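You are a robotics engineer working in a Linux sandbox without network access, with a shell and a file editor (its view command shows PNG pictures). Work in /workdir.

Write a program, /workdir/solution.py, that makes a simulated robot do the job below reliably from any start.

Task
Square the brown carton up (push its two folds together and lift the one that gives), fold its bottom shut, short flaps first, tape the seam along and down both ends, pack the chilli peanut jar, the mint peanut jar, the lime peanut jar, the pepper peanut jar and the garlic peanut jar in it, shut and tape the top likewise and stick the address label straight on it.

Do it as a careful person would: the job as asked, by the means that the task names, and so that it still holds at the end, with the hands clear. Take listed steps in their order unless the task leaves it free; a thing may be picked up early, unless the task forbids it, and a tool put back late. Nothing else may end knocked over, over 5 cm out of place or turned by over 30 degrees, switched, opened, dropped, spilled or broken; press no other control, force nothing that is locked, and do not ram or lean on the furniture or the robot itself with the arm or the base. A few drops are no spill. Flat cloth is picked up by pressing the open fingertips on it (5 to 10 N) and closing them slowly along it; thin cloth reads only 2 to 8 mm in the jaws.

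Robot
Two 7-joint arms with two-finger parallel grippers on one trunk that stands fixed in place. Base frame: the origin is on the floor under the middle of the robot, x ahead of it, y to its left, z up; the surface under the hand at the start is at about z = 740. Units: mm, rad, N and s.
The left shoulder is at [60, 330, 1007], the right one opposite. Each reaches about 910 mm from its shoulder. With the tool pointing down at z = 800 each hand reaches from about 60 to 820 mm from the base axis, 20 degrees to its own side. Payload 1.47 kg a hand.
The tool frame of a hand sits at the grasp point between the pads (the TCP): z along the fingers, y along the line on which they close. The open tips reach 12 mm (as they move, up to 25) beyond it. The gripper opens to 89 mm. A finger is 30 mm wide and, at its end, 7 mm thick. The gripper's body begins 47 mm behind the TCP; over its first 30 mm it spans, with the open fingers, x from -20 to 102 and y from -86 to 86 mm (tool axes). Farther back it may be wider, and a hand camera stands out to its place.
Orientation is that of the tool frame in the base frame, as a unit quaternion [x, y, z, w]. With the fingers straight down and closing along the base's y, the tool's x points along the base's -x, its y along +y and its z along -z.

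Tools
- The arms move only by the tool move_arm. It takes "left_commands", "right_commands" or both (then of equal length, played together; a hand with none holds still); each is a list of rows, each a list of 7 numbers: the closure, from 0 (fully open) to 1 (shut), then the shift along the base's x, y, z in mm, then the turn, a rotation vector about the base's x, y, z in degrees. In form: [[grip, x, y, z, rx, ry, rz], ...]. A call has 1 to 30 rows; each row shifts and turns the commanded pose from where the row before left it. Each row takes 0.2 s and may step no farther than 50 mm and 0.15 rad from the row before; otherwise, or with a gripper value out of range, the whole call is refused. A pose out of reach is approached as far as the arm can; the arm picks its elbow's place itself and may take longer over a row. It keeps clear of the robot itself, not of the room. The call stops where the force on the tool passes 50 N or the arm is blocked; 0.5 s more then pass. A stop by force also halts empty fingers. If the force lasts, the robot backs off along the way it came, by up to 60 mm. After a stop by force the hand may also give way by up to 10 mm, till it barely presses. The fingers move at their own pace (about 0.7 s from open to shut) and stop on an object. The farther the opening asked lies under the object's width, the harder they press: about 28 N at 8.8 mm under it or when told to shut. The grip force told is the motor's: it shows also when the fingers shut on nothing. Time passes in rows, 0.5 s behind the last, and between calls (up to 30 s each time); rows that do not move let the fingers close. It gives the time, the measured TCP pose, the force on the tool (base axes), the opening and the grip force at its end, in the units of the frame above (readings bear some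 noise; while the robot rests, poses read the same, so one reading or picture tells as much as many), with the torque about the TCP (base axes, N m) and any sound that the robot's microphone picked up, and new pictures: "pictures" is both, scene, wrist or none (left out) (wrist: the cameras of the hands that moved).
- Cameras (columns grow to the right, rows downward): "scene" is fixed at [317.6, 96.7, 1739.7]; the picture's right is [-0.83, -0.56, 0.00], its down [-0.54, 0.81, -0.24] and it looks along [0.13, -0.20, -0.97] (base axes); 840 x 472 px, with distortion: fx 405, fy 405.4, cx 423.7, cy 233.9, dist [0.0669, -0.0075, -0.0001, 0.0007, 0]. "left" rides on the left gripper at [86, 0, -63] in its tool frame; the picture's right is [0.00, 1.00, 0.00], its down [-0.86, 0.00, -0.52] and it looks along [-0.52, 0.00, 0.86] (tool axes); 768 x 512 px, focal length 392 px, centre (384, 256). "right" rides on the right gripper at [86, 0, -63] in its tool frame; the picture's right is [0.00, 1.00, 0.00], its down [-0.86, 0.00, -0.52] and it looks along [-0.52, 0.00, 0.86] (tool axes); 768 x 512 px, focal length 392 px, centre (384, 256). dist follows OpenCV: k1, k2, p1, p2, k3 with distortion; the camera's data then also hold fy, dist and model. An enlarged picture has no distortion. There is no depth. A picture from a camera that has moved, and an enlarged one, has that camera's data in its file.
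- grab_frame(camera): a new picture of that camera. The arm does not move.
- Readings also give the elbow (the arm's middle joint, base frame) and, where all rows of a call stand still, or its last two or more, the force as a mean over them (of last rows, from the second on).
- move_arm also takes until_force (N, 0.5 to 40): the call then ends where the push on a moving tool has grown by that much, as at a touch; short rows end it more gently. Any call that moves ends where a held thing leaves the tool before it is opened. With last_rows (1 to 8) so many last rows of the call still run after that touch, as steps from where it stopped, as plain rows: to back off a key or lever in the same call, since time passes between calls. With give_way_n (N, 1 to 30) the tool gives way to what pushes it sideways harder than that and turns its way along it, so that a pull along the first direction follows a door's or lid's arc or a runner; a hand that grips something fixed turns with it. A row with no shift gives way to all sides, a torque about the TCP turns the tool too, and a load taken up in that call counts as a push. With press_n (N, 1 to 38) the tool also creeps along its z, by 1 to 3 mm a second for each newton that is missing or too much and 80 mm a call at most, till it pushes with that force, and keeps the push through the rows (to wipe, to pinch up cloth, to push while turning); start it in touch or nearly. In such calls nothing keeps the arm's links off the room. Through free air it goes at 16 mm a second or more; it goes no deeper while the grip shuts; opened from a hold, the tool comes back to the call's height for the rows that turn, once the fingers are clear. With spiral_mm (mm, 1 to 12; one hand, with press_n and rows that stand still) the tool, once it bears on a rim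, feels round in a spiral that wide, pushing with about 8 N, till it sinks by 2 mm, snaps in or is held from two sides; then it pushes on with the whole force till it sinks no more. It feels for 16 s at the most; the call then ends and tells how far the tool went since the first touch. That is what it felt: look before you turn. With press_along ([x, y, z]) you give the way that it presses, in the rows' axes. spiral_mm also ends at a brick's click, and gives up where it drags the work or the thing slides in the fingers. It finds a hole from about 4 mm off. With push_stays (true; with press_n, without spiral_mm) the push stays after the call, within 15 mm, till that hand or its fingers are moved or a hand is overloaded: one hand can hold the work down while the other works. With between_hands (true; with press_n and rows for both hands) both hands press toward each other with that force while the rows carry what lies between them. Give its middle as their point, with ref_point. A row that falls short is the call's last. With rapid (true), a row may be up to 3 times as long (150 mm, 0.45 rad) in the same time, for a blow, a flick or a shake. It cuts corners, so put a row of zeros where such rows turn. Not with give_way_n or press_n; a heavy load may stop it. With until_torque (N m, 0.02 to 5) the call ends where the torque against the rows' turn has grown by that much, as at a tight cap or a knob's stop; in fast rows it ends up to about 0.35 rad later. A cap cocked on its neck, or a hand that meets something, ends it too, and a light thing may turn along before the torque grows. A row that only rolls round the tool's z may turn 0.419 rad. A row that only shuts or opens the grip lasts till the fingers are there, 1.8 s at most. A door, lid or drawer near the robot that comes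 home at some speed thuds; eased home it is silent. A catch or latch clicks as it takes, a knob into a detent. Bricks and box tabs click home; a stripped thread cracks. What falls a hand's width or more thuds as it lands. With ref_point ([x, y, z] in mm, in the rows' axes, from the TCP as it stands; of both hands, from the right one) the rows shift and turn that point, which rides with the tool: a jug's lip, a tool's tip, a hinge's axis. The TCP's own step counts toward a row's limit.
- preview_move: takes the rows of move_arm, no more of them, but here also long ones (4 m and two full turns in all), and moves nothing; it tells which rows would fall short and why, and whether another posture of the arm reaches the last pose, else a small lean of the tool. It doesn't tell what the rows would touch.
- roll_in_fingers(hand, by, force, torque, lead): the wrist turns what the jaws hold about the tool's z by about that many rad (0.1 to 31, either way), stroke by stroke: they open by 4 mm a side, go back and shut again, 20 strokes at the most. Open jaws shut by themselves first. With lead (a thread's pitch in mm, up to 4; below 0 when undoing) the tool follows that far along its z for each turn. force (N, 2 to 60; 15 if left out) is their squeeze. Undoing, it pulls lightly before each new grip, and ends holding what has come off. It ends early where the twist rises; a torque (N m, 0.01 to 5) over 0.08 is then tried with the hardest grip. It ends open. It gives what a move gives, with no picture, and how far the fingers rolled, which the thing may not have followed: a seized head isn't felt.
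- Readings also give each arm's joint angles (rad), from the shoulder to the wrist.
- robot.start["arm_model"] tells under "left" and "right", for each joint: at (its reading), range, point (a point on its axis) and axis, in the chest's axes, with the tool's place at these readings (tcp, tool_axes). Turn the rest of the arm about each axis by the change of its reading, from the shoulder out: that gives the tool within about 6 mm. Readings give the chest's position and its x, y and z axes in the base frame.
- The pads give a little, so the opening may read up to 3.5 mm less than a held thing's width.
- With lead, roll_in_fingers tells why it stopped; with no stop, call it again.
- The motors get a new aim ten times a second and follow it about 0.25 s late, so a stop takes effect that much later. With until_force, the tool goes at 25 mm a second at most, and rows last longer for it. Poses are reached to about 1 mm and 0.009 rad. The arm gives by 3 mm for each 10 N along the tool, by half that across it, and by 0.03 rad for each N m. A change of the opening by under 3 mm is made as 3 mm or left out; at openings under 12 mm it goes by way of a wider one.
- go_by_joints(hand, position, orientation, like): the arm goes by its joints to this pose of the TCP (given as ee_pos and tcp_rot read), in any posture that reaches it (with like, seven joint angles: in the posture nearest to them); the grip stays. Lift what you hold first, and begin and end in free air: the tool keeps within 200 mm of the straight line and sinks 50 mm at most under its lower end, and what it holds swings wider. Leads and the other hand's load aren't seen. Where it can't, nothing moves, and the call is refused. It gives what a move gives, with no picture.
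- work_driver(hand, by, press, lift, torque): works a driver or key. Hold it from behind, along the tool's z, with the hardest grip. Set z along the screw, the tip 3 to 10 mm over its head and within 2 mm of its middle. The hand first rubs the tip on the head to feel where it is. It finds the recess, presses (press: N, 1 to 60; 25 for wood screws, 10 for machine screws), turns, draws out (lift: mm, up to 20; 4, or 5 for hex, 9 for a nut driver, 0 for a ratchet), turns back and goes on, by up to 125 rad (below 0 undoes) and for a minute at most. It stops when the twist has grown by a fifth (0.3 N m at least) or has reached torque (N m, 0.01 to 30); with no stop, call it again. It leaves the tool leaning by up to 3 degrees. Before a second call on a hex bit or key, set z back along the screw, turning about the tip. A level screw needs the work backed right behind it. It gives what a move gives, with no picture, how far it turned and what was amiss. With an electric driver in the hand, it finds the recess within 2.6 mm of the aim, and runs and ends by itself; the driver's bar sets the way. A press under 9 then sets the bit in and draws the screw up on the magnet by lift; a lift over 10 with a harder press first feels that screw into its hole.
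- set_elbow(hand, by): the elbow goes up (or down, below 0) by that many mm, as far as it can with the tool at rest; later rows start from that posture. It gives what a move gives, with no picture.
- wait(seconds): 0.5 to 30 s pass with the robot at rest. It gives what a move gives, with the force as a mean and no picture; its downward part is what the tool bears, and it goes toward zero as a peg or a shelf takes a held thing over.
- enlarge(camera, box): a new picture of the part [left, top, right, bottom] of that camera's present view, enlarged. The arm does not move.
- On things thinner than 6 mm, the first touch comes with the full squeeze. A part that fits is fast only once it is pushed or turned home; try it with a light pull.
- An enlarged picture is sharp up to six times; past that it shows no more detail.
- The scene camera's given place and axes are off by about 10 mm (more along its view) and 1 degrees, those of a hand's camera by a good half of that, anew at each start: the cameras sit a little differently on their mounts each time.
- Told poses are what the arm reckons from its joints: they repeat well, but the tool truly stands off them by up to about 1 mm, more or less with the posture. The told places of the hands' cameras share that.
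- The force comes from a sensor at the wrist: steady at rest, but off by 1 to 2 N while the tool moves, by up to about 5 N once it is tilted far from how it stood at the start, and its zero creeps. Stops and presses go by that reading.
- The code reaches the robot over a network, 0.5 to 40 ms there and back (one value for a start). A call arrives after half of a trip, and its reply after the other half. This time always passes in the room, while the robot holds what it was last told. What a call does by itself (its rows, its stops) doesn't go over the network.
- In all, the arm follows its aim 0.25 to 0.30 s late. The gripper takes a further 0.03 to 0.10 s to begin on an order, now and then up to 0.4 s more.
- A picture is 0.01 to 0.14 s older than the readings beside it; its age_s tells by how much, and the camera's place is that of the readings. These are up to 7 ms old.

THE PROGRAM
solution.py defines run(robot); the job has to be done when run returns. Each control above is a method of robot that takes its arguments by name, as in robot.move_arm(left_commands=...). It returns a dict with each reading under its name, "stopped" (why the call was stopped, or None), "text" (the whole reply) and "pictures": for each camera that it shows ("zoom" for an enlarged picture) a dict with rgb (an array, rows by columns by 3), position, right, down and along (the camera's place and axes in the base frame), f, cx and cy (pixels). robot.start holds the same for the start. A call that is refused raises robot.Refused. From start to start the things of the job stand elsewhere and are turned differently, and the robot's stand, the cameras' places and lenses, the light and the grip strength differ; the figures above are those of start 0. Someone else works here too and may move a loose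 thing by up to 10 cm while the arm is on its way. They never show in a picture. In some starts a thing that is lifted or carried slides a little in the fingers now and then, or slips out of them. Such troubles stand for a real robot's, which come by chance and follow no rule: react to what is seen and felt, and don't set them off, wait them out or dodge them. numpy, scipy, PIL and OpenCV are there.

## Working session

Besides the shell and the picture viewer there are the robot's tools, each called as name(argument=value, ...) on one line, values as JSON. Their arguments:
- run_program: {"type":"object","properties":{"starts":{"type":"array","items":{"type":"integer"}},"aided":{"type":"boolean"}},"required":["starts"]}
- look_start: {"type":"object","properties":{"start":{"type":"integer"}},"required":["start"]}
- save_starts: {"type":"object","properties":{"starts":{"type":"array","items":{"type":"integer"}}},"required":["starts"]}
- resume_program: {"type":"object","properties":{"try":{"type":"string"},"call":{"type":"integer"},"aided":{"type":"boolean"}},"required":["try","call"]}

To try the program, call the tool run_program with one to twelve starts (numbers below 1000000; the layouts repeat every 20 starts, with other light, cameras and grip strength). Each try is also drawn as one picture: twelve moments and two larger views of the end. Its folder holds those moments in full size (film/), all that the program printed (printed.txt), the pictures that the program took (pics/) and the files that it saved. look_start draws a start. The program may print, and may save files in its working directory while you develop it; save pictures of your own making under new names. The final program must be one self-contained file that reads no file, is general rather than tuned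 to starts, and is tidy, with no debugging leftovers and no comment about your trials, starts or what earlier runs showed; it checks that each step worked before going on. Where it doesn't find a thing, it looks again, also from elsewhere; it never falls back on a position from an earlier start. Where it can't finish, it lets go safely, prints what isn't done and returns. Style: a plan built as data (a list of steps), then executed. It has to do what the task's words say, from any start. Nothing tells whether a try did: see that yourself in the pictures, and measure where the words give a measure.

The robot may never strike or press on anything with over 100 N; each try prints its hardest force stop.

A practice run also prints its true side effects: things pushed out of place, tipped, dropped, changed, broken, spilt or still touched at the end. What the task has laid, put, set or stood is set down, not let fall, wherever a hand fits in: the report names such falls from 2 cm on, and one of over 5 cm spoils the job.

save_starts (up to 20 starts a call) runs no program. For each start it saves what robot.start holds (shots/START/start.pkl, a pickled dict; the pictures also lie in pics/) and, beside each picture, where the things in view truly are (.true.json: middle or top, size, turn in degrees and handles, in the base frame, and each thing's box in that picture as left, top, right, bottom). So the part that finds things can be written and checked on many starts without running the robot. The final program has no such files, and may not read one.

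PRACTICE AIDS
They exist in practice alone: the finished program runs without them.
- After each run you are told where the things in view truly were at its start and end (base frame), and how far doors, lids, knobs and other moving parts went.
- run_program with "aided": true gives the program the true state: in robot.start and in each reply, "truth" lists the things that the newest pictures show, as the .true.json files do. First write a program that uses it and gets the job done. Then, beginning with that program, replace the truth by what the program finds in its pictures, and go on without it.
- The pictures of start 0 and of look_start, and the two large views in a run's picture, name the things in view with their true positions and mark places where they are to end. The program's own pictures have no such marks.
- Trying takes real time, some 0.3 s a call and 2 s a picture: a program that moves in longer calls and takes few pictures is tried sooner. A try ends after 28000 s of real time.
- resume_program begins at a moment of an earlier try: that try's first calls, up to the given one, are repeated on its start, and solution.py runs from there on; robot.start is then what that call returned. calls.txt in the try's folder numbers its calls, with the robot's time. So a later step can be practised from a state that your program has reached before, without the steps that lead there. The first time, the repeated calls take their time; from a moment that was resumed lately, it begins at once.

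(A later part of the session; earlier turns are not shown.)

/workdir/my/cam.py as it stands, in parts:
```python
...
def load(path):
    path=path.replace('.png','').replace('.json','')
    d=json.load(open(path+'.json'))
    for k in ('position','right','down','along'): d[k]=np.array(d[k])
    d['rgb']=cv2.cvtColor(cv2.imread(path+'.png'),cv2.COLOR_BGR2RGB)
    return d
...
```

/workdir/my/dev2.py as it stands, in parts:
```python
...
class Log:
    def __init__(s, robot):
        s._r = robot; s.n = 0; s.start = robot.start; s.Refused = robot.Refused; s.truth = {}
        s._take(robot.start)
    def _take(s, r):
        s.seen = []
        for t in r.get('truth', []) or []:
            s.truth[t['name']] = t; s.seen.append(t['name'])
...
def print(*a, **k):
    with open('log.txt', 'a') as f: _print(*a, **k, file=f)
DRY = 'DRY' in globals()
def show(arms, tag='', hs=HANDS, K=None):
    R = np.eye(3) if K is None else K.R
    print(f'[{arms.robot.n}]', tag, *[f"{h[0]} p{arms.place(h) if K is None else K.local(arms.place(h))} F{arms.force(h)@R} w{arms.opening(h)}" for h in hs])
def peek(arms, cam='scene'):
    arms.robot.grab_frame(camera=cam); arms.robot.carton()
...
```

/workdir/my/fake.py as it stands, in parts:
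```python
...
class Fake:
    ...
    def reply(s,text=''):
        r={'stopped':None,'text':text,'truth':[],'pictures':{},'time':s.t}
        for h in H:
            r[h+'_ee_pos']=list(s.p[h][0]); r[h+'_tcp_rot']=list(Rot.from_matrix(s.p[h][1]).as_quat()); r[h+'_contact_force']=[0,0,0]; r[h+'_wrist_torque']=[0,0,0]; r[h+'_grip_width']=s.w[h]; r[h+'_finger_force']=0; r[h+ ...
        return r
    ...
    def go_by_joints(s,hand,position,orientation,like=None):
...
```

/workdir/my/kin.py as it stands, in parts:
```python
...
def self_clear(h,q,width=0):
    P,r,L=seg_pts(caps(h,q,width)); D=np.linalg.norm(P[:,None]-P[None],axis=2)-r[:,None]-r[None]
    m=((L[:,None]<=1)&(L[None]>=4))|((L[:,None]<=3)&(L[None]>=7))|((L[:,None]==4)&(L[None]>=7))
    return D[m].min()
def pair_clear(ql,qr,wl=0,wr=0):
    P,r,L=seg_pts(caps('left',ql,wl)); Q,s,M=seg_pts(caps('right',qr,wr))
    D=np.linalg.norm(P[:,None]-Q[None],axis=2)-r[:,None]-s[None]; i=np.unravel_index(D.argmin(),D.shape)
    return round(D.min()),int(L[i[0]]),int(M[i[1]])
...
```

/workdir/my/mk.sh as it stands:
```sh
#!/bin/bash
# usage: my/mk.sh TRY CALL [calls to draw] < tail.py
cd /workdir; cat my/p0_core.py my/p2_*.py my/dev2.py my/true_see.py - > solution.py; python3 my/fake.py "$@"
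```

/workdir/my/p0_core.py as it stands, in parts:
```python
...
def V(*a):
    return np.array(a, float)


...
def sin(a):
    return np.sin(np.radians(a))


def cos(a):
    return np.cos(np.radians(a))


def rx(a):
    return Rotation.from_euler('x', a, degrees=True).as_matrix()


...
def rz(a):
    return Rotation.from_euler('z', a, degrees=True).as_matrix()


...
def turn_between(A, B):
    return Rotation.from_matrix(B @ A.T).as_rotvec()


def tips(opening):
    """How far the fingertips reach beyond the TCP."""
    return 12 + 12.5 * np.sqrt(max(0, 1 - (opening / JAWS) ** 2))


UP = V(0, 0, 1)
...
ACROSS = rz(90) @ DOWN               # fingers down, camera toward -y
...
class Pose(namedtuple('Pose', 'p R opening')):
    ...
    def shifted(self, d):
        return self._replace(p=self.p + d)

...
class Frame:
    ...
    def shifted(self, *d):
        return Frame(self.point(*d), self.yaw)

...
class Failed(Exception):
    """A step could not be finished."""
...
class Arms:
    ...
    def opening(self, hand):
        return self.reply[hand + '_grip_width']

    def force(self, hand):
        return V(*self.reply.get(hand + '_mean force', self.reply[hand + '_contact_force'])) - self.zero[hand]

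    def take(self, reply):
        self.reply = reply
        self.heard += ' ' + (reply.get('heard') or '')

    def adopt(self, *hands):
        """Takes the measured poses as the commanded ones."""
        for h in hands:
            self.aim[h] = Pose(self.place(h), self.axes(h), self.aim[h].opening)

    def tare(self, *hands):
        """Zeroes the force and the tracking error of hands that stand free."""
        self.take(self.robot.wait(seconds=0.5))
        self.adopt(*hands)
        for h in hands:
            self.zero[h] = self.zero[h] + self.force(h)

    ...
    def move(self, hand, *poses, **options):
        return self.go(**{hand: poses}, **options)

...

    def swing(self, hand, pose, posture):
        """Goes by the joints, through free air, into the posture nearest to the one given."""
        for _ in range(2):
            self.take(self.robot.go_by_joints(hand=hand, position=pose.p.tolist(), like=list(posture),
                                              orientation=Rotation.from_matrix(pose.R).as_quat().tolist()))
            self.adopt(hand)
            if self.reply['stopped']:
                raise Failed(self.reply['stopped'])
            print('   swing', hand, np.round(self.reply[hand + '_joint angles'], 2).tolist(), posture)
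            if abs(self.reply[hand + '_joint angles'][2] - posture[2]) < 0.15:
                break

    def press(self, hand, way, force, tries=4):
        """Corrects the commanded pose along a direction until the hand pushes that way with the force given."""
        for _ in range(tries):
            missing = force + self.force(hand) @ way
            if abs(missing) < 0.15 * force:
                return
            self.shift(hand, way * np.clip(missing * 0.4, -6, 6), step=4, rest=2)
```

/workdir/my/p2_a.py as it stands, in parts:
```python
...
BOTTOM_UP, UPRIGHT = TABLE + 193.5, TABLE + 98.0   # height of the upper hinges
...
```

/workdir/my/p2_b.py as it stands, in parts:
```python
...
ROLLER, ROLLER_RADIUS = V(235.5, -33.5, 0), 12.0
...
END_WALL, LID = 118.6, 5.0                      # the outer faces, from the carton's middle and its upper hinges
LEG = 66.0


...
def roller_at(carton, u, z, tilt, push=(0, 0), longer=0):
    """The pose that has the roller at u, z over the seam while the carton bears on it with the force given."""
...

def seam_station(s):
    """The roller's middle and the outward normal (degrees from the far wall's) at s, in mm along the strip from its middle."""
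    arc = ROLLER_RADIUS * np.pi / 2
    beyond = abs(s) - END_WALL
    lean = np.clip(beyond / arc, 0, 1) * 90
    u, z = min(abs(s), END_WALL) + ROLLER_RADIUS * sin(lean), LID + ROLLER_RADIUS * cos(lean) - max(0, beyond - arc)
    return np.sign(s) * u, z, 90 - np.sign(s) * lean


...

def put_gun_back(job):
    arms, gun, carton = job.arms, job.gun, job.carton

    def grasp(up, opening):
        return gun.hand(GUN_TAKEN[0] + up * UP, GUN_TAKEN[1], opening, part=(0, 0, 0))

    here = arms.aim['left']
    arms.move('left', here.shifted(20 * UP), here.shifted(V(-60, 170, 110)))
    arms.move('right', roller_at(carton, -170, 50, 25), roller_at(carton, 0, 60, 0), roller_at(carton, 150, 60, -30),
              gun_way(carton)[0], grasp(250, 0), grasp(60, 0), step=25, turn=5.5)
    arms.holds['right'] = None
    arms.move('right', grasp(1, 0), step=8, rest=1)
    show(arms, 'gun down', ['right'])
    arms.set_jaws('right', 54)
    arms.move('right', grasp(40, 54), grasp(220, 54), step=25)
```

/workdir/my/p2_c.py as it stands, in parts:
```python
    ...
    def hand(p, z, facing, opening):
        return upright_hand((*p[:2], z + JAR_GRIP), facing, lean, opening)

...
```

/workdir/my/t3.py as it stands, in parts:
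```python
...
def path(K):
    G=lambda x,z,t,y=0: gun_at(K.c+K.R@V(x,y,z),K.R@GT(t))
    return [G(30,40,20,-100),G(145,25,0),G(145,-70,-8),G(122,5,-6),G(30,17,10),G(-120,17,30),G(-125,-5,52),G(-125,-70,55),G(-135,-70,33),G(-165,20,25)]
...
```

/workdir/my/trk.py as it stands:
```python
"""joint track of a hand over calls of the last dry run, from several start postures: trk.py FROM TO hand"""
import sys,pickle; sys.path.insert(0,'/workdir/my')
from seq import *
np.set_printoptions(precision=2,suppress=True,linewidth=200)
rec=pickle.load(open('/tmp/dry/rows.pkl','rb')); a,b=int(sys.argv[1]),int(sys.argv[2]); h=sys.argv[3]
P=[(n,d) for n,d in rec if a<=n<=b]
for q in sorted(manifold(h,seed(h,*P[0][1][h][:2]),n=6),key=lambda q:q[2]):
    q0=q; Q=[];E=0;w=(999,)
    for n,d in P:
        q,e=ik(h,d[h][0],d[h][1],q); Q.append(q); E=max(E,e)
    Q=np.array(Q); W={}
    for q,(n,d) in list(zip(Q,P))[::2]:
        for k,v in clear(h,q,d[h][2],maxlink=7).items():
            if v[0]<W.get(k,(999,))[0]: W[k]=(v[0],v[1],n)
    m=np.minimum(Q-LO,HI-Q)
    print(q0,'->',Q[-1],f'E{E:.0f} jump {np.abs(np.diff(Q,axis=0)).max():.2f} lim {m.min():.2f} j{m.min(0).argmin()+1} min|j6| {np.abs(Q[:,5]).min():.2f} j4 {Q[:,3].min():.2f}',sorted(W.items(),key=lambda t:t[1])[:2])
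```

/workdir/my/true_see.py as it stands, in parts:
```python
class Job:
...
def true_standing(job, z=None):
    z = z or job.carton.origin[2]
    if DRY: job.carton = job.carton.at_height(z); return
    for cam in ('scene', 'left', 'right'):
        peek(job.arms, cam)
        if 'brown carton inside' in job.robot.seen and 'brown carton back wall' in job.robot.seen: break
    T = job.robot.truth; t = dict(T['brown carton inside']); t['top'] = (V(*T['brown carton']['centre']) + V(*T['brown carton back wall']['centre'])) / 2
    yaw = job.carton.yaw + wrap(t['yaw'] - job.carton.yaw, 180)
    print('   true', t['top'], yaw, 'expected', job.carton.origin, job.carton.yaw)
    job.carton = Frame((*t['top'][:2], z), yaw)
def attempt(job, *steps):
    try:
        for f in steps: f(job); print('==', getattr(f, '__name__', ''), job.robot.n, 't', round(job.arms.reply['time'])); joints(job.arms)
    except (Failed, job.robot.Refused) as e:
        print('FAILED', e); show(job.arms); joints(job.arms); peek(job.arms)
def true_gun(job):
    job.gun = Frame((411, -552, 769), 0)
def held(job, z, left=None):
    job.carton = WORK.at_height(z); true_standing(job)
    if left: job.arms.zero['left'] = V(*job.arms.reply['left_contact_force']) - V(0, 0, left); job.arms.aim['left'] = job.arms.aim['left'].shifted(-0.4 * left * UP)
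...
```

View /workdir/runs/049_start15/film.png

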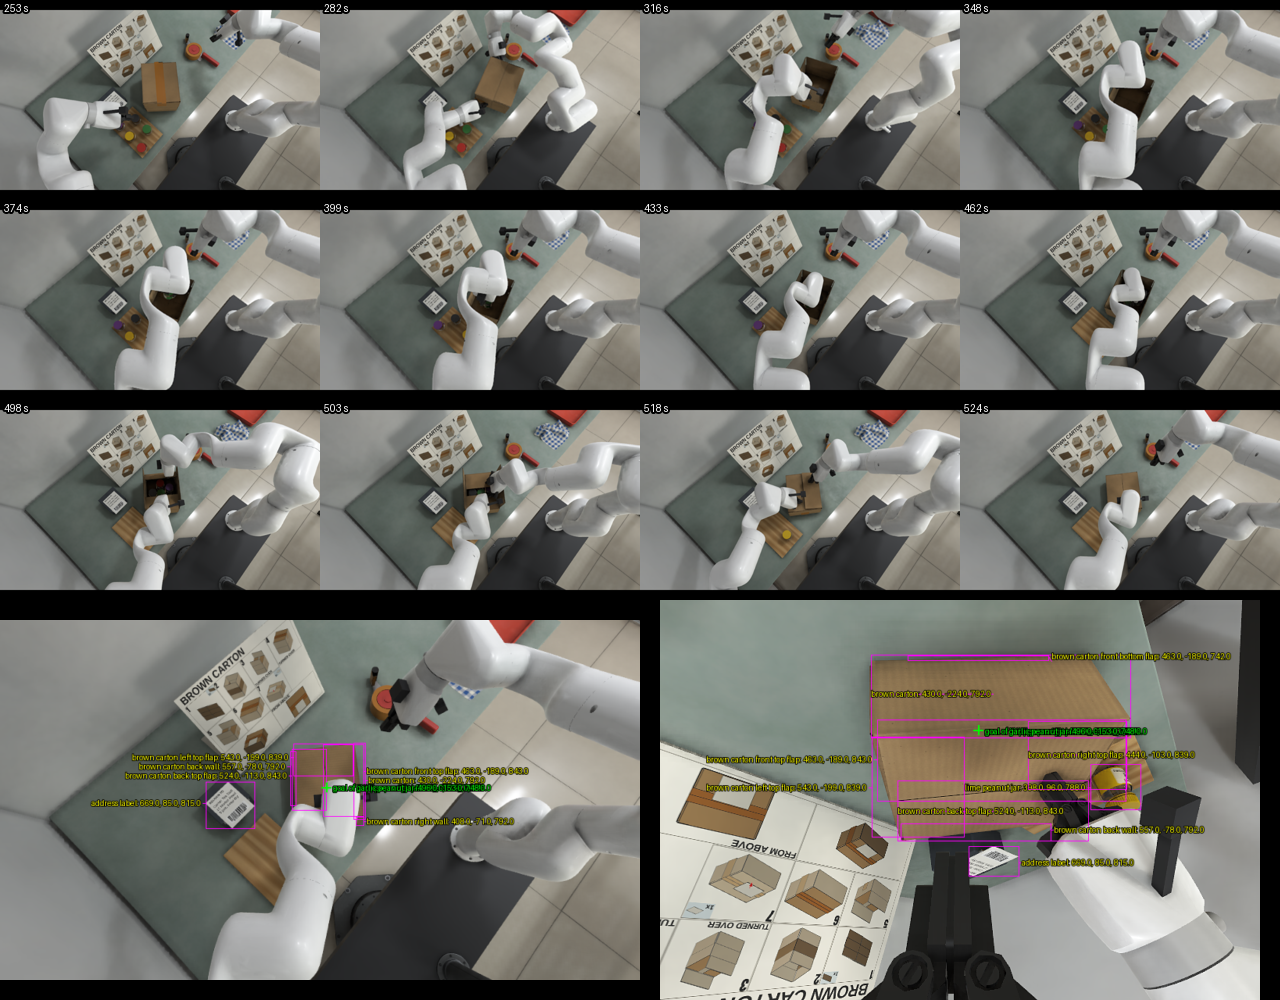

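```bash
cd /workdir; for r in 043 044 045 046 047; do echo == $r; cat runs/${r}_start15/log.txt | grep -v "^   q" | cut -c1-150 | head -42; done
```

```text
== 043
   [1] carton [589, -83, 886] yaw 136 tilt 90 in [522, -153, 931]  Bb=90 Fb=90 Lb=90 Rb=90 Rt=0 Bw=92 Rw=88
   true [ 519.5 -150.5  886. ] -44.0 expected [ 510.  -148.   933.5] -42
[4] 131 -61 -38 l p[-63.1  -4.3  29. ] F[-0.1 -0.1 17.4] w0.0 r p[272.    1.7  76.9] F[ 5.6 -0.2  0.2] w21.9
[0. 0.]
   [5] carton [589, -83, 886] yaw 136 tilt 90 in [522, -153, 931]  Bb=90 Fb=90 Lb=90 Rb=90 Rt=0 Bw=92 Rw=88
   [6 move_arm] heard: rip
[6] 131 -30 -38 l p[-63.1  -4.3  29. ] F[-0.3  0.1 17.3] w0.0 r p[271.8   2.  107.8] F[ 4.6 -0.2 -0.5] w21.9
   [7 move_arm] heard: rip, rip
[7] 131 5 -35 l p[-63.1  -4.3  29. ] F[-0.  -0.3 17.3] w0.0 r p[262.5   3.6 151.9] F[3.2 0.1 2.4] w21.9
[8] 130 9 -26 l p[-63.1  -4.3  29. ] F[ 0.3 -0.1 17. ] w0.0 r p[239.8   3.2 171. ] F[ 1.8 -0.2  0.7] w21.9
[9] 127 13 -18 l p[-63.1  -4.3  29. ] F[ 0.4 -0.  17.2] w0.0 r p[212.8   3.4 189. ] F[ 1.7 -0.3  1.1] w21.9
[10] 123 16 -9 l p[-63.1  -4.3  29. ] F[ 0.4  0.1 17. ] w0.0 r p[184.9   3.4 201.2] F[ 2.2 -0.6  1.8] w21.9
[11] 119 17 0 l p[-63.1  -4.3  29. ] F[ 0.4 -0.1 17.1] w0.0 r p[154.    3.5 209. ] F[ 2.5 -0.5  1.8] w21.9
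   [12 move_arm] heard: rip
[12] 90 17 0 l p[-63.1  -4.3  29. ] F[ 0.8 -0.2 16.8] w0.0 r p[124.7   3.8 211.2] F[ 1.1 -0.5  6.8] w21.9
   [13 move_arm] heard: rip
[13] 65 17 0 l p[-63.1  -4.3  29. ] F[ 1.  -0.2 17. ] w0.0 r p[ 99.5   3.5 211.3] F[ 0.8 -0.5  6.7] w21.9
   [14 move_arm] heard: rip
[14] 45 17 0 l p[-62.9  -4.3  29. ] F[ 0.9 -0.1 16.8] w0.0 r p[ 78.8   3.6 211.3] F[ 1.  -0.5  7. ] w21.9
   [15] carton [589, -83, 886] yaw 136 tilt 90 in [522, -153, 931]  Bb=90 Fb=90 Lb=90 Rb=90 Rt=0 Bw=92 Rw=88
   [16] carton [589, -83, 886] yaw 136 tilt 90 in [522, -153, 931]  Bb=90 Fb=90 Lb=90 Rb=90 Rt=0 Bw=92 Rw=88
   [21 move_arm] heard: rip, rip
[21] 0 17 0 l p[-40.6  71.2  32.8] F[-6.   0.6 16.8] w0.0 r p[ 34.4   3.6 211.1] F[ 1.  -0.5  7.5] w21.9
   [22 move_arm] heard: rip
[22] -40 17 5 l p[-40.5  71.1  32.8] F[-5.9  0.2 16.4] w0.0 r p[-23.3   3.6 213.5] F[ 1.  -0.1  7.6] w21.9
   [23 move_arm] heard: rip, rip
[23] -80 17 15 l p[-40.5  71.1  32.8] F[-5.7  0.4 16.4] w0.0 r p[-100.1    3.9  213.3] F[ 1.  -0.3  7.5] w21.9
   [24 move_arm] heard: rip
[24] -119 17 25 l p[-40.4  70.9  32.8] F[-6.3  0.3 16.9] w0.0 r p[-173.8    4.2  202.6] F[ 0.3 -0.7 -0.5] w21.9
   [25] carton [588, -85, 886] yaw 136 tilt 90 in [520, -155, 931]  Bb=90 Fb=90 Lb=90 Rb=90 Bw=92 Lw=88 Rw=88
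   [26] carton [588, -85, 886] yaw 136 tilt 90 in [520, -155, 931]  Bb=90 Fb=90 Lb=90 Rb=90 Bw=92 Lw=88 Rw=88
[27] -123 16 36 l p[-40.4  70.9  32.8] F[-6.   0.3 16.7] w0.0 r p[-211.8    4.3  188.9] F[ 0.3 -0.8 -0.6] w21.9
[28] -127 13 48 l p[-40.1  71.1  32.9] F[-5.9  0.3 16.5] w0.0 r p[-248.3    3.9  165.5] F[ 0.4 -0.7 -0.6] w21.9
[29] -130 9 61 l p[-40.1  71.1  32.9] F[-5.8  0.3 16.7] w0.0 r p[-278.4    3.8  134.8] F[ 0.4 -1.  -0.4] w21.9
[30] -131 5 72 l p[-40.1  71.1  32.9] F[-5.7  0.2 16.4] w0.0 r p[-300.9    3.4   99.9] F[ 0.6 -0.8 -0.3] w21.9
[31] -131 -30 75 l p[-40.1  71.   32.9] F[-5.1  0.5 16.2] w0.0 r p[-308.     3.3   55.4] F[-2.2 -0.8  0. ] w21.9
[32] -131 -61 75 l p[-39.9  71.   32.9] F[-4.8  0.2 16.4] w0.0 r p[-307.9    3.6   24.3] F[-2.7 -0.7 -0.1] w21.9
   [33] carton [588, -86, 886] yaw 136 tilt 90 in [521, -155, 931]  Bb=90 Fb=90 Lb=90 Rb=90 Bw=92 Lw=88 Rw=88
   [34] carton [588, -86, 886] yaw 136 tilt 90 in [521, -155, 931]  Bb=90 Fb=90 Lb=90 Rb=90 Bw=92 Lw=88 Rw=88
== tape_seam 34 t 215
[35] cut 0 60 l p[-39.6  70.8  32.9] F[-4.1  0.1 16.1] w0.0 r p[-279.7    2.9   66.8] F[-2.1 -0.6 -0.5] w21.9
[36] cut 0 50 l p[-39.6  70.9  32.9] F[-3.9 -0.1 16.2] w0.0 r p[-254.1    2.5   91.2] F[-2.7 -0.7 -0.3] w21.9
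== 044
   [1] carton [589, -86, 886] yaw 136 tilt 90 in [522, -156, 931]  Bb=90 Fb=90 Lb=90 Rb=90 Bw=92 Lw=88 Rw=88
   true [ 519.5 -153.5  886. ] -44.0 expected [ 510.  -148.   933.5] -42
== true_gun 1 t 230
[6] gun down r p[ 457.  -553.3  770.8] F[ 0.3 -0.2 -1.7] w21.9
== put_gun_back 8 t 257
   [10] carton [589, -86, 886] yaw 136 tilt 90 in [522, -155, 931]  Bb=90 Fb=90 Lb=90 Rb=90 Lt=0 Bw=92 Lw=88 Rw=88
   [11] carton [589, -86, 886] yaw 136 tilt 90 in [522, -155, 931]  Bb=90 Fb=90 Lb=90 Rb=90 Lt=0 Bw=92 Lw=88 Rw=88
   [13] carton [589, -86, 886] yaw 136 tilt 90 in [522, -155, 931]  Bb=90 Fb=90 Lb=90 Rb=90 Rt=0 Bw=92 Lw=88 Rw=88
== look 13 t 266
== 045
   [1] carton [588, -85, 886] yaw 136 tilt 90 in [520, -155, 931]  Bb=90 Fb=90 Lb=90 Rb=90 Bw=92 Lw=88 Rw=88
   true [ 518. -152.  886.] -44.0 expected [ 510.  -148.   933.5] -42
== true_gun 1 t 194
   [2 move_arm] heard: rip
[2] s -109 felt 7.8 [0. 0.] [ 0.1 -0.6  7.8] 21.9 left [-0.4 -0.1 16.3]
[3] s -123 felt -0.5 [0.  0.4] [ 0.4 -0.6 -0.4] 21.9 left [-0.5 -0.1 16.5]
[4] s -123 felt 1.2 [ 1.1 -2.9] [-2.2 -0.6  0.5] 21.9 left [ 0.   0.  16.2]
[5] s -123 felt 4.5 [ 2.  -5.5] [-4.  -0.6  3.4] 21.9 left [ 0.1  0.1 16. ]
[6] s -128 felt 5.3 [ 2.3 -6.3] [-4.  -0.4  3.5] 21.9 left [ 0.4 -0.  15.7]
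   [7 move_arm] heard: rip
[7] s -133 felt 3.8 [ 2.7 -6.7] [-4.  -1.1  0.4] 21.9 left [ 1.9 -0.4 15.6]
[8] s -133 felt 5.1 [ 4.4 -7.4] [-5.1 -1.   1. ] 21.9 left [ 2.2 -0.7 15.4]
[9] s -137 felt 3.8 [ 5.1 -7.7] [-3.8 -0.1 -0.8] 22.5 left [ 3.6 -0.7 15.2]
[10] s -137 felt 5.5 [ 7.3 -7.7] [-5.5 -0.3  0.2] 22.5 left [ 3.7 -0.6 15.1]
[11] s -147 felt 6.3 [ 7.8 -7.7] [-6.3 -0.4  0.2] 22.5 left [ 4.7 -0.9 14.8]
   [12 move_arm] heard: rip
[12] s -172 felt 5.4 [ 7.5 -7.7] [-5.4 -0.8  0.2] 22.5 left [ 4.9 -0.7 14.6]
[13] s -203 felt 4.5 [ 8.1 -7.7] [-4.5 -0.2 -0. ] 22.5 left [ 5.1 -1.  14.8]
== <lambda> 13 t 215
[14] cut 55 l p[-38.7  70.7  32.6] F[ 5.4 -0.6 14.7] w0.0 r p[-260.2    4.6   75.8] F[-4.7 -0.6 -0.2] w22.8
[15] cut 46 l p[-38.6  70.8  32.6] F[ 5.8 -0.7 14.4] w0.0 r p[-237.     4.4   96.3] F[-6.5 -0.5  0.8] w22.8
[16] cut 42 l p[-38.2  71.   32.7] F[ 7.  -0.2 14.4] w0.0 r p[-229.1    4.9  105.7] F[-9.9 -0.5  3.8] w22.8
[17] cut 39 l p[-38.1  71.1  32.7] F[ 7.6 -0.1 13.9] w0.0 r p[-222.8    5.3  111.4] F[-12.   -1.3   6.2] w22.8
[18] cut 36 l p[-37.8  71.1  32.7] F[ 8.6 -0.2 13.6] w0.0 r p[-216.7    5.3  116.8] F[-13.3  -1.7   8. ] w22.8
== cut_tape 19 t 226
   [21 move_arm] heard: snap
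[24] gun down r p[ 456.7 -550.8  770.6] F[-0.1 -1.5  2.6] w21.9
== put_gun_back 26 t 252
   [28] carton [589, -86, 886] yaw 136 tilt 90 in [523, -156, 931]  Bb=90 Fb=90 Lb=90 Rb=90 Rt=0 Bw=92 Rw=88
== look 28 t 259
== 046
   [1] carton [589, -87, 886] yaw 136 tilt 90 in [522, -156, 931]  Bb=90 Fb=90 Lb=90 Rb=90 Bw=92 Lw=88 Rw=88
   true [ 519.5 -154.5  886. ] -44.0 expected [ 510.  -148.   933.5] -42
[2] tilt r p[-237.3    5.1   95.4] F[-5.3 -0.1  1.3] w22.8
[3] 6 40 r p[-230.1    4.2  102.6] F[-2.7 -0.5  1. ] w22.5
[4] 12 33 r p[-216.4    4.8  115.8] F[-5.2 -1.   3.1] w22.5
[5] 18 26 r p[-202.2    5.4  126.9] F[-7.8  0.4  6.7] w21.9
[6] 26 20 r p[-190.6    5.7  134. ] F[-8.9  0.7 10.1] w21.9
[7] 36 20 r p[-196.2    5.   128.6] F[-3.7 -0.4  4. ] w21.9
[8] 46 20 r p[-204.7    4.2  125.7] F[ 0.3 -0.5 -0.3] w21.9
[9] 56 20 r p[-214.7    4.1  126.2] F[ 0.  -0.5 -0.3] w21.9
[10] 70 20 r p[-228.2    4.1  126.1] F[ 0.4 -0.5 -0.4] w21.9
   [11] carton [589, -87, 886] yaw 136 tilt 90 in [522, -157, 931]  Bb=90 Fb=90 Lb=90 Rb=90 Bw=92 Lw=88 Rw=88
== test 11 t 230
== 047
   [1] carton [589, -87, 886] yaw 136 tilt 90 in [522, -156, 931]  Bb=90 Fb=90 Lb=90 Rb=90 Bw=92 Lw=88 Rw=88
   true [ 519.5 -154.5  886. ] -44.0 expected [ 510.  -148.   933.5] -42
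[2] tilt r p[-261.6    5.    95.2] F[-3.7 -0.2 -1. ] w22.8
[3] 48 r p[-242.1    4.6  111.5] F[-4.  -0.2 -0.7] w22.8
[4] 45 r p[-233.9    4.7  117.5] F[-3.9 -0.6 -0.1] w22.8
   [5 move_arm] heard: snap
[5] 42 r p[-226.2    4.6  123.5] F[-5.1 -0.5  0.7] w22.8
   [12] carton [589, -86, 886] yaw 136 tilt 90 in [522, -156, 931]  Bb=90 Fb=90 Lb=90 Rb=90 Rt=0 Bw=92 Rw=88
== test 12 t 238
```

```bash
cd /workdir; python3 - <<'EOF'
s=open('/workdir/my/p2_b.py').read()
a=s.index('def seam_station'); b=s.index('def put_gun_back')
s=s[:a]+'''TOP_END, BEND = 113.0, 17.6       # the roller's middle goes round each end of the top on this radius
CORNER = TOP_END + BEND * np.pi / 2
STRIP_END = CORNER + 60
TILTS = (-STRIP_END, -CORNER, -TOP_END, -80, 0, TOP_END, CORNER, STRIP_END), (75, 72, 28, 15, 0, 0, -35, -38)


def seam_station(s):
    """The roller's middle and the carton's outward normal at s, in mm along the strip from its middle."""
    lean = np.clip((abs(s) - TOP_END) / (CORNER - TOP_END), 0, 1) * 90
    normal = V(np.sign(s) * sin(lean), cos(lean))
    return V(np.clip(s, -TOP_END, TOP_END), LID + ROLLER_RADIUS - BEND - max(0, abs(s) - CORNER)) + BEND * normal, normal


class Roller:
    """Rolls the gun along the strip and keeps its push by correcting where the carton is taken to be."""

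    def __init__(self, arms, carton):
        self.arms, self.carton, self.off = arms, carton, np.zeros(2)

    def pose(self, s, force, gap=0, tilt=None):
        middle, normal = seam_station(s)
        off = self.off * (1, np.interp(abs(s), [CORNER, CORNER + 30], [1, 0]))
        return roller_at(self.carton, *(middle + off + gap * normal), np.interp(s, *TILTS) if tilt is None else tilt, force * normal)

    def roll(self, *stations, force):
        """Returns once the roller presses at the last station."""
        normal = seam_station(stations[-1])[1]
        for _ in range(7):
            self.arms.move('right', *[self.pose(s, force) for s in stations], step=6, turn=3, rest=1)
            felt = (self.arms.force('right') @ self.carton.R)[::2] @ normal
            print('[%d] s %.0f felt %.1f' % (self.arms.robot.n, stations[-1], felt), self.off, self.arms.force('right') @ self.carton.R, self.arms.opening('right'), 'left', self.arms.force('left') @ self.carton.R)
            if DRY: return
            self.off -= normal * np.clip((force - felt) * (1 - 0.55 * normal[1]), -3, 3.5)
            if felt > 0.75 * force:
                return
            stations = stations[-1:]
        raise Failed('the roller does not meet the carton')


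def tape_seam(job):
    """Runs one strip up the far end, along the seam and down the near end."""
    arms, carton = job.arms, job.carton
    roller = job.roller = Roller(arms, carton)

    def brace(z):
        return carton.hand((-40, 66, z), rx(-42) @ ACROSS, part=(-15, 0, tips(0)))

    arms.press('left', -UP, 22)
    arms.move('right', roller.pose(STRIP_END, 0, 14), step=20, turn=5)
    arms.tare('right')
    for stations in ([STRIP_END], [CORNER + 30], [CORNER + 2], [CORNER - 10]):
        roller.roll(*stations, force=6)
    for stations in ([TOP_END + 8], [TOP_END, TOP_END - 8], [80], [45]):
        roller.roll(*stations, force=7)
    arms.move('left', arms.aim['left'].shifted(20 * UP), brace(25), brace(8), step=15)
    arms.tare('left')
    arms.move('left', brace(-5), step=4, rest=2)
    arms.press('left', -UP, 22)
    for stations in ([0, -20], [-80], [-TOP_END + 4]):
        roller.roll(*stations, force=7)
    for stations in ([-TOP_END - 6], [-TOP_END - 13], [-TOP_END - 20], [-CORNER], [-CORNER - 10], [-CORNER - 35], [-STRIP_END]):
        roller.roll(*stations, force=6)


def cut_tape(job):
    """Rolls back a little and tips the gun until its blade meets the strip."""
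    arms, roller = job.arms, job.roller
    arms.heard = ''
    for s in (-CORNER - 44, -CORNER - 36):
        arms.move('right', roller.pose(s, 4, tilt=55), step=5, turn=2.5)
        for tilt in (47, 44, 41, 38):
            arms.move('right', roller.pose(s, 4, tilt=tilt), step=5, turn=2.5, rest=1)
            show(arms, f'cut {tilt}', K=job.carton)
            if 'snap' in arms.heard or DRY:
                arms.move('right', roller.pose(s, 0, 35, tilt), step=8)
                return
    raise Failed('the tape is not cut')


'''+s[b:]
s=s.replace("LEG = 66.0\n","")
open('/workdir/my/p2_b.py','w').write(s)
s=open('/workdir/my/true_see.py').read()
s=s.replace("""    for cam in ('scene', 'left', 'right'):
        peek(job.arms, cam)
        if 'brown carton inside' in job.robot.seen and 'brown carton back wall' in job.robot.seen: break
    T = job.robot.truth; t = dict(T['brown carton inside']); t['top'] = (V(*T['brown carton']['centre']) + V(*T['brown carton back wall']['centre'])) / 2
""","""    for cam in ('scene', 'left', 'right'):
        peek(job.arms, cam)
        if 'brown carton inside' in job.robot.seen: break
    T = job.robot.truth; t = dict(T['brown carton inside']); t['top'] = V(*t['top']) + rz(t['yaw']) @ V(2.5, 0.5, 0)
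""")
open('/workdir/my/true_see.py','w').write(s)
EOF
tail -3 runs/049_start15/calls.txt
my/mk.sh 049_start15 272 <<EOF
def run(robot):
    job=Job(robot); held(job, UPRIGHT, 17); true_gun(job)
    attempt(job, take_gun, tape_seam, cut_tape, put_gun_back, true_standing)
EOF
```

```text
271 521.8 s move_arm
272 523.5 s move_arm
273 523.5 s grab_frame
call 41: right self 12.78 row 4
call 42: right self 14.06 row 0
call 43: left wall -31.0 link 3 row 5
dry ok 49 calls 107 s {'left': array([-0.8,  0.5,  1.1,  1.9,  0.2,  1.3, -2. ]), 'right': array([-0.3, -0.3, -0.3,  2.4,  0.2,  0.7,  2.4])}
```

```bash
cd /workdir; python3 - <<'EOF'
import pickle
s=pickle.load(open('shots/3/start.pkl','rb'))
print(s.keys()); print(s['arm_model']['left']); print(s['chest position'] if 'chest position' in s else None, s.get('chest axes')); print({k:(v if k!='rgb' else v.shape) for k,v in s['pictures']['left'].items()}); print({k:(v if k!='rgb' else v.shape) for k,v in s['pictures']['scene'].items()})
EOF
```

```text
dict_keys(['stopped', 'text', 'time', 'left_ee_pos', 'left_tcp_rot', 'left_contact_force', 'left_wrist_torque', 'left_grip_width', 'left_finger_force', 'left_joint angles', 'left_elbow', 'right_ee_pos', 'right_tcp_rot', 'right_contact_force', 'right_wrist_torque', 'right_grip_width', 'right_finger_force', 'right_joint angles', 'right_elbow', 'chest position', 'chest axes', 'pictures', 'arm_model'])
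{'at': [0.4105, -0.53023, 0.03246, 2.07851, 0.01588, 1.59296, -2.70317], 'range': [[-3.05433, 3.05433], [-2.02458, 2.05949], [-3.05433, 3.05433], [-0.05236, 3.15905], [-3.05433, 3.05433], [-1.65806, 3.10669], [-3.05433, 3.05433]], 'point': [[60.0, 330.0, 0.0], [60.0, 330.0, 0.0], [-75.9, 389.1, 252.8], [-35.0, 369.5, 279.3], [272.8, 223.6, 364.4], [272.8, 223.6, 364.4], [341.6, 191.3, 267.4]], 'axis': [[0.0, 0.0, -1.0], [0.3991, 0.9169, 0.0], [0.4637, -0.2018, -0.8627], [0.4246, 0.9052, 0.0164], [-0.905, 0.4249, -0.0223], [0.425, 0.9052, 0.0007], [-0.0004, -0.0005, 1.0]], 'slides': [False, False, False, False, False, False, False], 'tcp': [341.7, 191.4, 117.6], 'tool_axes': [[-1.0, 0.0004, -0.0004], [0.0004, 1.0, 0.0005], [0.0004, 0.0005, -1.0]]}
[-0.0, 0.0, 1006.9] [[1.0, 0.0, 0.0], [0.0, 1.0, 0.0], [0.0, 0.0, 1.0]]
{'position': array([ 255.9,  192.1, 1188.4]), 'right': array([4.0e-04, 1.0e+00, 1.8e-03]), 'down': array([ 0.8551, -0.0013,  0.5185]), 'along': array([ 0.5185,  0.0013, -0.8551]), 'f': 391.6, 'cx': 384.0, 'cy': 256.0, 'age_s': 0.116, 'rgb': (512, 768, 3)}
{'position': array([ 167.1,  -77.4, 2099.7]), 'right': array([-0.0869, -0.9962,  0.    ]), 'down': array([-0.9676,  0.0844, -0.238 ]), 'along': array([ 0.2371, -0.0207, -0.9713]), 'f': 627.8, 'cx': 423.7, 'cy': 233.9, 'fy': 628.3, 'dist': array([ 0.0669, -0.0075, -0.0001,  0.0007,  0.    ]), 'model': 'radial', 'age_s': 0.116, 'rgb': (472, 840, 3)}
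```

```bash
cd /workdir; python3 - <<'EOF'
s=open('/workdir/my/p0_core.py').read()
a=s.index('    def swing'); b=s.index('    def press')
s=s[:a]+'''    def joint_angles(self, hand, pose, posture):
        """The joint angles that give the pose, with the upper arm turned as in the posture given."""
        start = self.robot.start
        model, chest = start['arm_model'][hand], np.array(start['chest axes']).T

        def miss(q):
            p, R = V(*model['tcp']), np.array(model['tool_axes']).T
            turns = Rotation.from_rotvec(np.array(model['axis']) * (q - model['at'])[:, None]).as_matrix()
            for point, turn in zip(model['point'][::-1], turns[::-1]):
                p, R = point + turn @ (p - point), turn @ R
            return np.r_[(start['chest position'] + chest @ p - pose.p) / 300, turn_between(pose.R, chest @ R),
                         (q - posture) * (0.002, 0.002, 0.03, 0.002, 0.002, 0.002, 0.002)]

        return least_squares(miss, posture, bounds=np.array(model['range']).T).x

    def swing(self, hand, pose, posture):
        """Goes by the joints, through free air, into a posture like the one given."""
        like = self.joint_angles(hand, pose, posture)
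        self.take(self.robot.go_by_joints(hand=hand, position=pose.p.tolist(), like=like.tolist(),
                                          orientation=Rotation.from_matrix(pose.R).as_quat().tolist()))
        self.adopt(hand)
        if self.reply['stopped']:
            raise Failed(self.reply['stopped'])
        print('   swing', hand, np.round(self.reply[hand + '_joint angles'], 2).tolist(), np.round(like, 2).tolist())

'''+s[b:]
open('/workdir/my/p0_core.py','w').write(s)
s=open('/workdir/my/dev2.py').read()
s=s.replace("        s._take(robot.start)\n","        s._take(robot.start)\n        if 'arm_model' not in s.start: s.start = dict(s.start, arm_model=ARM_MODEL)\n")
import pickle
m=pickle.load(open('/workdir/shots/3/start.pkl','rb'))['arm_model']
s+='ARM_MODEL = '+repr(m)+'\n'
open('/workdir/my/dev2.py','w').write(s)
s=open('/workdir/my/trk.py').read()
s=s.replace("sorted(W.items(),key=lambda t:t[1])[:2])","sorted(W.items(),key=lambda t:t[1])[:2],'self %.0f'%min(self_clear(h,q) for q in Q[::2]))")
open('/workdir/my/trk.py','w').write(s)
EOF
my/mk.sh 049_start15 272 42 <<EOF
def run(robot):
    job=Job(robot); held(job, UPRIGHT, 17); true_gun(job)
    attempt(job, take_gun, tape_seam, cut_tape, put_gun_back, true_standing)
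EOF
grep -E "swing|==| q " /tmp/dry/log.txt; python3 my/trk.py 1 48 right
```

```text
call 41: right self 10.61 row 5
call 42: right self 11.91 row 0
call 43: left wall -31.0 link 3 row 5
dry ok 49 calls 107 s {'left': array([-0.8,  0.5,  1.1,  1.9,  0.2,  1.3, -2. ]), 'right': array([-0.3, -0.3, -0.2,  2.4,  0.2,  0.7,  2.4])}
   swing right [-0.32, -0.28, -0.25, 2.44, 0.27, 0.63, 2.38] [-0.32, -0.28, -0.25, 2.44, 0.27, 0.63, 2.37]
== take_gun 8 t 19
   q [0.27, 0.42, 0.65, 1.97, -0.5, 0.61, -1.1] [-0.03, 0.9, -0.64, 1.07, 1.52, 1.71, -1.17]
== tape_seam 39 t 76
   q [-0.11, 1.0, 0.88, 1.42, 0.02, 1.12, -1.78] [-0.07, -1.71, 2.0, 2.61, 0.77, 0.22, -0.08]
== cut_tape 42 t 84
   q [-0.11, 1.0, 0.88, 1.42, 0.02, 1.12, -1.78] [-0.11, -1.12, 1.63, 2.75, 0.84, -0.02, -0.33]
== put_gun_back 49 t 107
   q [-0.76, 0.52, 1.14, 1.88, 0.22, 1.31, -2.0] [-0.35, -0.31, -0.23, 2.41, 0.25, 0.69, 2.4]
== true_standing 49 t 107
   q [-0.76, 0.52, 1.14, 1.88, 0.22, 1.31, -2.0] [-0.35, -0.31, -0.23, 2.41, 0.25, 0.69, 2.4]
[ 0.55 -0.58 -1.07  2.43 -0.48  0.68  2.92] -> [ 1.62 -0.41 -2.34  2.56 -0.58 -0.02  2.91] E0 jump 0.31 lim 0.10 j7 min|j6| 0.00 j4 1.12 [('gun', (-19, 7, 4)), ('leaflet', (35, 7, 13))] self 83
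[ 0.42 -0.48 -0.97  2.44 -0.3   0.64  2.79] -> [ 1.71 -0.36 -2.32  2.59  0.04 -0.04  2.41] E0 jump 0.37 lim 0.26 j7 min|j6| 0.01 j4 1.13 [('gun', (-19, 7, 4)), ('leaflet', (35, 7, 13))] self 83
[ 0.28 -0.41 -0.83  2.45 -0.13  0.62  2.67] -> [ 2.04 -0.29 -2.5   2.51  0.93  0.04  1.7 ] E0 jump 0.87 lim 0.00 j1 min|j6| 0.00 j4 1.14 [('gun', (-19, 7, 4)), ('mast', (24, 3, 34))] self 83
[ 0.11 -0.35 -0.67  2.45  0.01  0.61  2.56] -> [ 1.78 -0.34 -2.32  2.58  0.39 -0.03  2.13] E0 jump 0.79 lim 0.36 j7 min|j6| 0.00 j4 1.14 [('gun', (-19, 7, 4)), ('leaflet', (35, 7, 13))] self 83
[-0.07 -0.31 -0.5   2.45  0.13  0.62  2.47] -> [ 0.12  0.3  -0.59  2.44  1.43  0.33  1.38] E0 jump 0.35 lim 0.35 j4 min|j6| 0.00 j4 1.15 [('gun', (-19, 7, 4)), ('mast', (-8, 4, 39))] self 58
[-0.26 -0.29 -0.31  2.45  0.24  0.63  2.4 ] -> [-0.21  0.26 -0.24  2.45  1.35  0.24  1.41] E0 jump 0.28 lim 0.32 j4 min|j6| 0.00 j4 1.07 [('gun', (-19, 7, 4)), ('leaflet', (35, 7, 13))] self 16
[-0.46 -0.27 -0.12  2.44  0.33  0.64  2.33] -> [-0.51  0.25  0.06  2.46  1.26  0.17  1.46] E0 jump 0.25 lim 0.26 j2 min|j6| 0.00 j4 1.08 [('gun', (-19, 7, 4)), ('mast', (34, 3, 40))] self 5
[-0.67 -0.27  0.08  2.44  0.41  0.66  2.27] -> [-0.71  0.25  0.26  2.47  1.19  0.13  1.51] E0 jump 0.23 lim 0.21 j2 min|j6| 0.00 j4 1.08 [('gun', (-19, 7, 4)), ('mast', (30, 3, 40))] self 4
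[-0.87 -0.28  0.27  2.43  0.49  0.68  2.21] -> [-0.85  0.26  0.41  2.48  1.12  0.1   1.56] E0 jump 0.19 lim 0.18 j2 min|j6| 0.00 j4 1.10 [('gun', (-19, 7, 4)), ('mast', (25, 3, 41))] self 8
[-1.07 -0.3   0.46  2.42  0.58  0.71  2.15] -> [-0.89  0.27  0.44  2.49  1.1   0.09  1.57] E0 jump 0.17 lim 0.16 j2 min|j6| 0.01 j4 1.11 [('gun', (-19, 7, 4)), ('mast', (14, 3, 41))] self 13
[-1.27 -0.33  0.65  2.41  0.67  0.75  2.08] -> [-1.13  0.3   0.67  2.52  0.89  0.03  1.73] E0 jump 0.16 lim 0.11 j2 min|j6| 0.00 j4 1.12 [('gun', (-19, 7, 4)), ('mast', (21, 3, 41))] self 13
[-1.47 -0.39  0.82  2.4   0.77  0.81  2.01] -> [-1.36  0.34  0.82  2.58  0.37 -0.03  2.15] E0 jump 0.19 lim 0.03 j2 min|j6| 0.00 j4 1.13 [('gun', (-19, 7, 4)), ('mast', (25, 3, 34))] self 13
[-1.65 -0.48  0.96  2.39  0.89  0.89  1.93] -> [-1.39  0.35  0.82  2.59  0.23 -0.03  2.26] E0 jump 0.50 lim 0.00 j3 min|j6| 0.01 j4 1.14 [('gun', (-19, 7, 4)), ('leaflet', (35, 7, 13))] self 83
```

View /workdir/my/a.png

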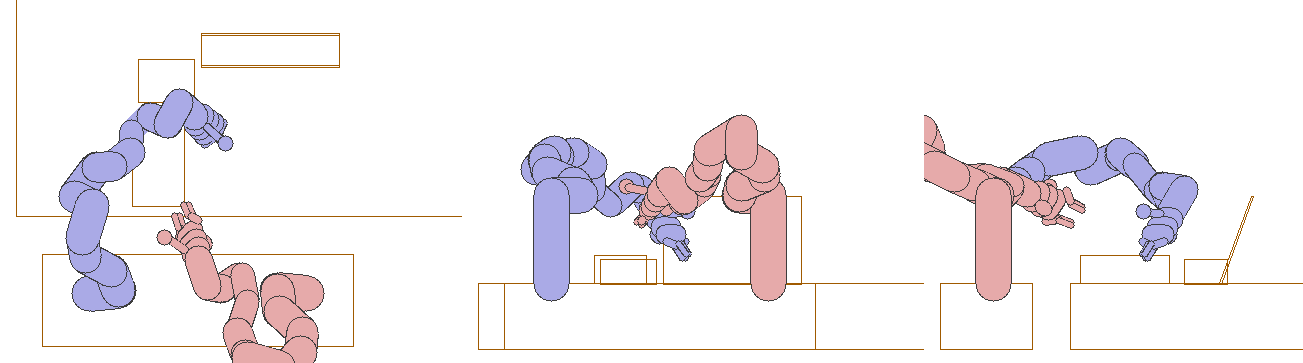

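```bash
cd /workdir; python3 - <<'EOF'
import json,sys,numpy as np
sys.path.insert(0,'my')
from kin import *
for r in ('042','043','045'):
    for l in open(f'runs/{r}_start15/states.jsonl'):
        d=json.loads(l)
        if d['call']=='move_arm' and d['n']%3==0: q=np.array(d['right_joint angles']); print(r,d['n'],np.round(d['right_ee_pos']),np.round(q,2),np.round(d['right_elbow']),round(self_clear('right',q)), pair_clear(np.array(d['left_joint angles']),q))
EOF
```

```text
042 3 [ 456. -552.  787.] [-0.2   0.21 -0.26  2.48  1.24  0.24  1.51] [ 165. -365. 1283.] 87 (236, 7, 3)
042 6 [ 456. -552.  770.] [-0.22  0.26 -0.24  2.45  1.33  0.24  1.43] [ 180. -369. 1277.] 86 (230, 7, 3)
042 9 [ 753. -370. 1085.] [-0.1   0.85 -0.63  0.9   1.52  1.75 -0.97] [ 304. -385. 1168.] 94 (192, 7, 2)
042 12 [ 721. -341. 1005.] [ 0.1   0.72 -0.67  1.35  1.46  1.63 -1.24] [ 285. -341. 1201.] 91 (186, 7, 2)
042 15 [ 716. -338. 1040.] [ 0.11  0.66 -0.67  1.34  1.43  1.63 -1.18] [ 274. -340. 1214.] 91 (199, 7, 2)
042 18 [ 675. -295. 1122.] [ 0.42  0.25 -0.74  1.64  1.16  1.27 -1.28] [ 175. -318. 1281.] 90 (193, 7, 8)
042 21 [ 614. -237. 1142.] [ 0.68 -0.21 -0.62  2.05  0.78  0.68 -1.25] [  64. -366. 1302.] 91 (103, 5, 8)
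042 30 [ 550. -176. 1147.] [ 0.64 -0.42 -0.38  2.28  0.63  0.49 -1.03] [  12. -389. 1295.] 93 (66, 7, 8)
042 33 [ 396.  -24. 1144.] [ 0.26 -0.74  0.5   2.6   0.25  0.24 -0.41] [-105. -348. 1254.] 91 (107, 7, 8)
042 36 [ 367.    4. 1128.] [ 0.13 -0.85  0.75  2.64  0.16  0.19 -0.3 ] [-138. -319. 1229.] 90 (140, 7, 8)
042 39 [ 304.   64. 1035.] [-0.11 -1.34  1.4   2.66  0.03  0.19 -0.02] [-216. -248. 1082.] 83 (86, 1, 7)
042 45 [ 336.   34. 1031.] [-0.09 -1.05  1.24  2.76  0.08  0.01 -0.04] [-180. -258. 1167.] 68 (133, 2, 7)
042 48 [ 370.    2. 1067.] [ 0.07 -0.8   0.86  2.77  0.1  -0.02 -0.18] [-128. -304. 1237.] 84 (137, 8, 8)
043 6 [ 716. -338. 1041.] [ 0.12  0.66 -0.69  1.34  1.43  1.63 -1.18] [ 274. -339. 1214.] 91 (201, 7, 2)
043 9 [ 675. -296. 1122.] [ 0.47  0.26 -0.81  1.64  1.19  1.29 -1.3 ] [ 176. -314. 1280.] 90 (194, 7, 8)
043 12 [ 612. -234. 1145.] [ 0.68 -0.2  -0.63  2.04  0.8   0.72 -1.25] [  66. -364. 1303.] 91 (101, 5, 8)
043 21 [ 547. -172. 1145.] [ 0.64 -0.41 -0.39  2.27  0.65  0.55 -1.03] [  15. -389. 1295.] 93 (63, 7, 8)
043 24 [ 397.  -27. 1136.] [ 0.27 -0.74  0.49  2.6   0.26  0.25 -0.42] [-103. -349. 1256.] 91 (104, 7, 8)
043 27 [ 370.   -0. 1122.] [ 0.12 -0.85  0.75  2.63  0.16  0.22 -0.3 ] [-137. -318. 1230.] 90 (134, 7, 8)
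043 30 [ 305.   61. 1033.] [-0.11 -1.33  1.4   2.66  0.04  0.21 -0.02] [-215. -248. 1086.] 84 (90, 1, 7)
043 36 [ 338.   28. 1025.] [-0.08 -1.02  1.22  2.76  0.1   0.03 -0.02] [-175. -262. 1176.] 68 (139, 2, 7)
043 39 [ 3.700e+02 -1.000e+00  1.058e+03] [ 0.12 -0.75  0.81  2.77  0.12  0.01 -0.18] [-117. -313. 1245.] 87 (136, 8, 8)
045 3 [ 369.    2. 1121.] [ 0.11 -0.86  0.77  2.64  0.16  0.21 -0.3 ] [-139. -314. 1228.] 90 (136, 7, 8)
045 6 [ 343.   27. 1095.] [-0.   -1.    1.02  2.67  0.11  0.18 -0.18] [-171. -284. 1189.] 88 (127, 2, 7)
045 9 [ 307.   61. 1027.] [-0.11 -1.32  1.41  2.66  0.05  0.18 -0.01] [-214. -246. 1087.] 82 (92, 1, 7)
045 12 [306.  63. 988.] [-0.14 -1.38  1.54  2.68  0.07  0.15  0.08] [-217. -239. 1065.] 77 (91, 1, 7)
045 15 [ 352.   17. 1030.] [-0.07 -0.93  1.14  2.79  0.1  -0.03 -0.06] [-157. -268. 1201.] 66 (148, 8, 8)
045 18 [ 367.    4. 1050.] [ 0.06 -0.78  0.89  2.78  0.11 -0.04 -0.15] [-123. -301. 1240.] 79 (138, 8, 8)
045 21 [ 688. -354. 1144.] [ 0.22  0.42 -0.78  1.4   1.28  1.55 -0.87] [ 218. -332. 1259.] 95 (392, 1, 1)
045 24 [ 457. -551.  771.] [-0.16  0.26 -0.29  2.45  1.38  0.25  1.39] [ 181. -365. 1277.] 86 (388, 1, 1)
045 27 [ 456. -550.  989.] [-0.24 -0.32 -0.33  2.42  0.18  0.68  2.45] [  13. -336. 1301.] 94 (372, 8, 1)
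```

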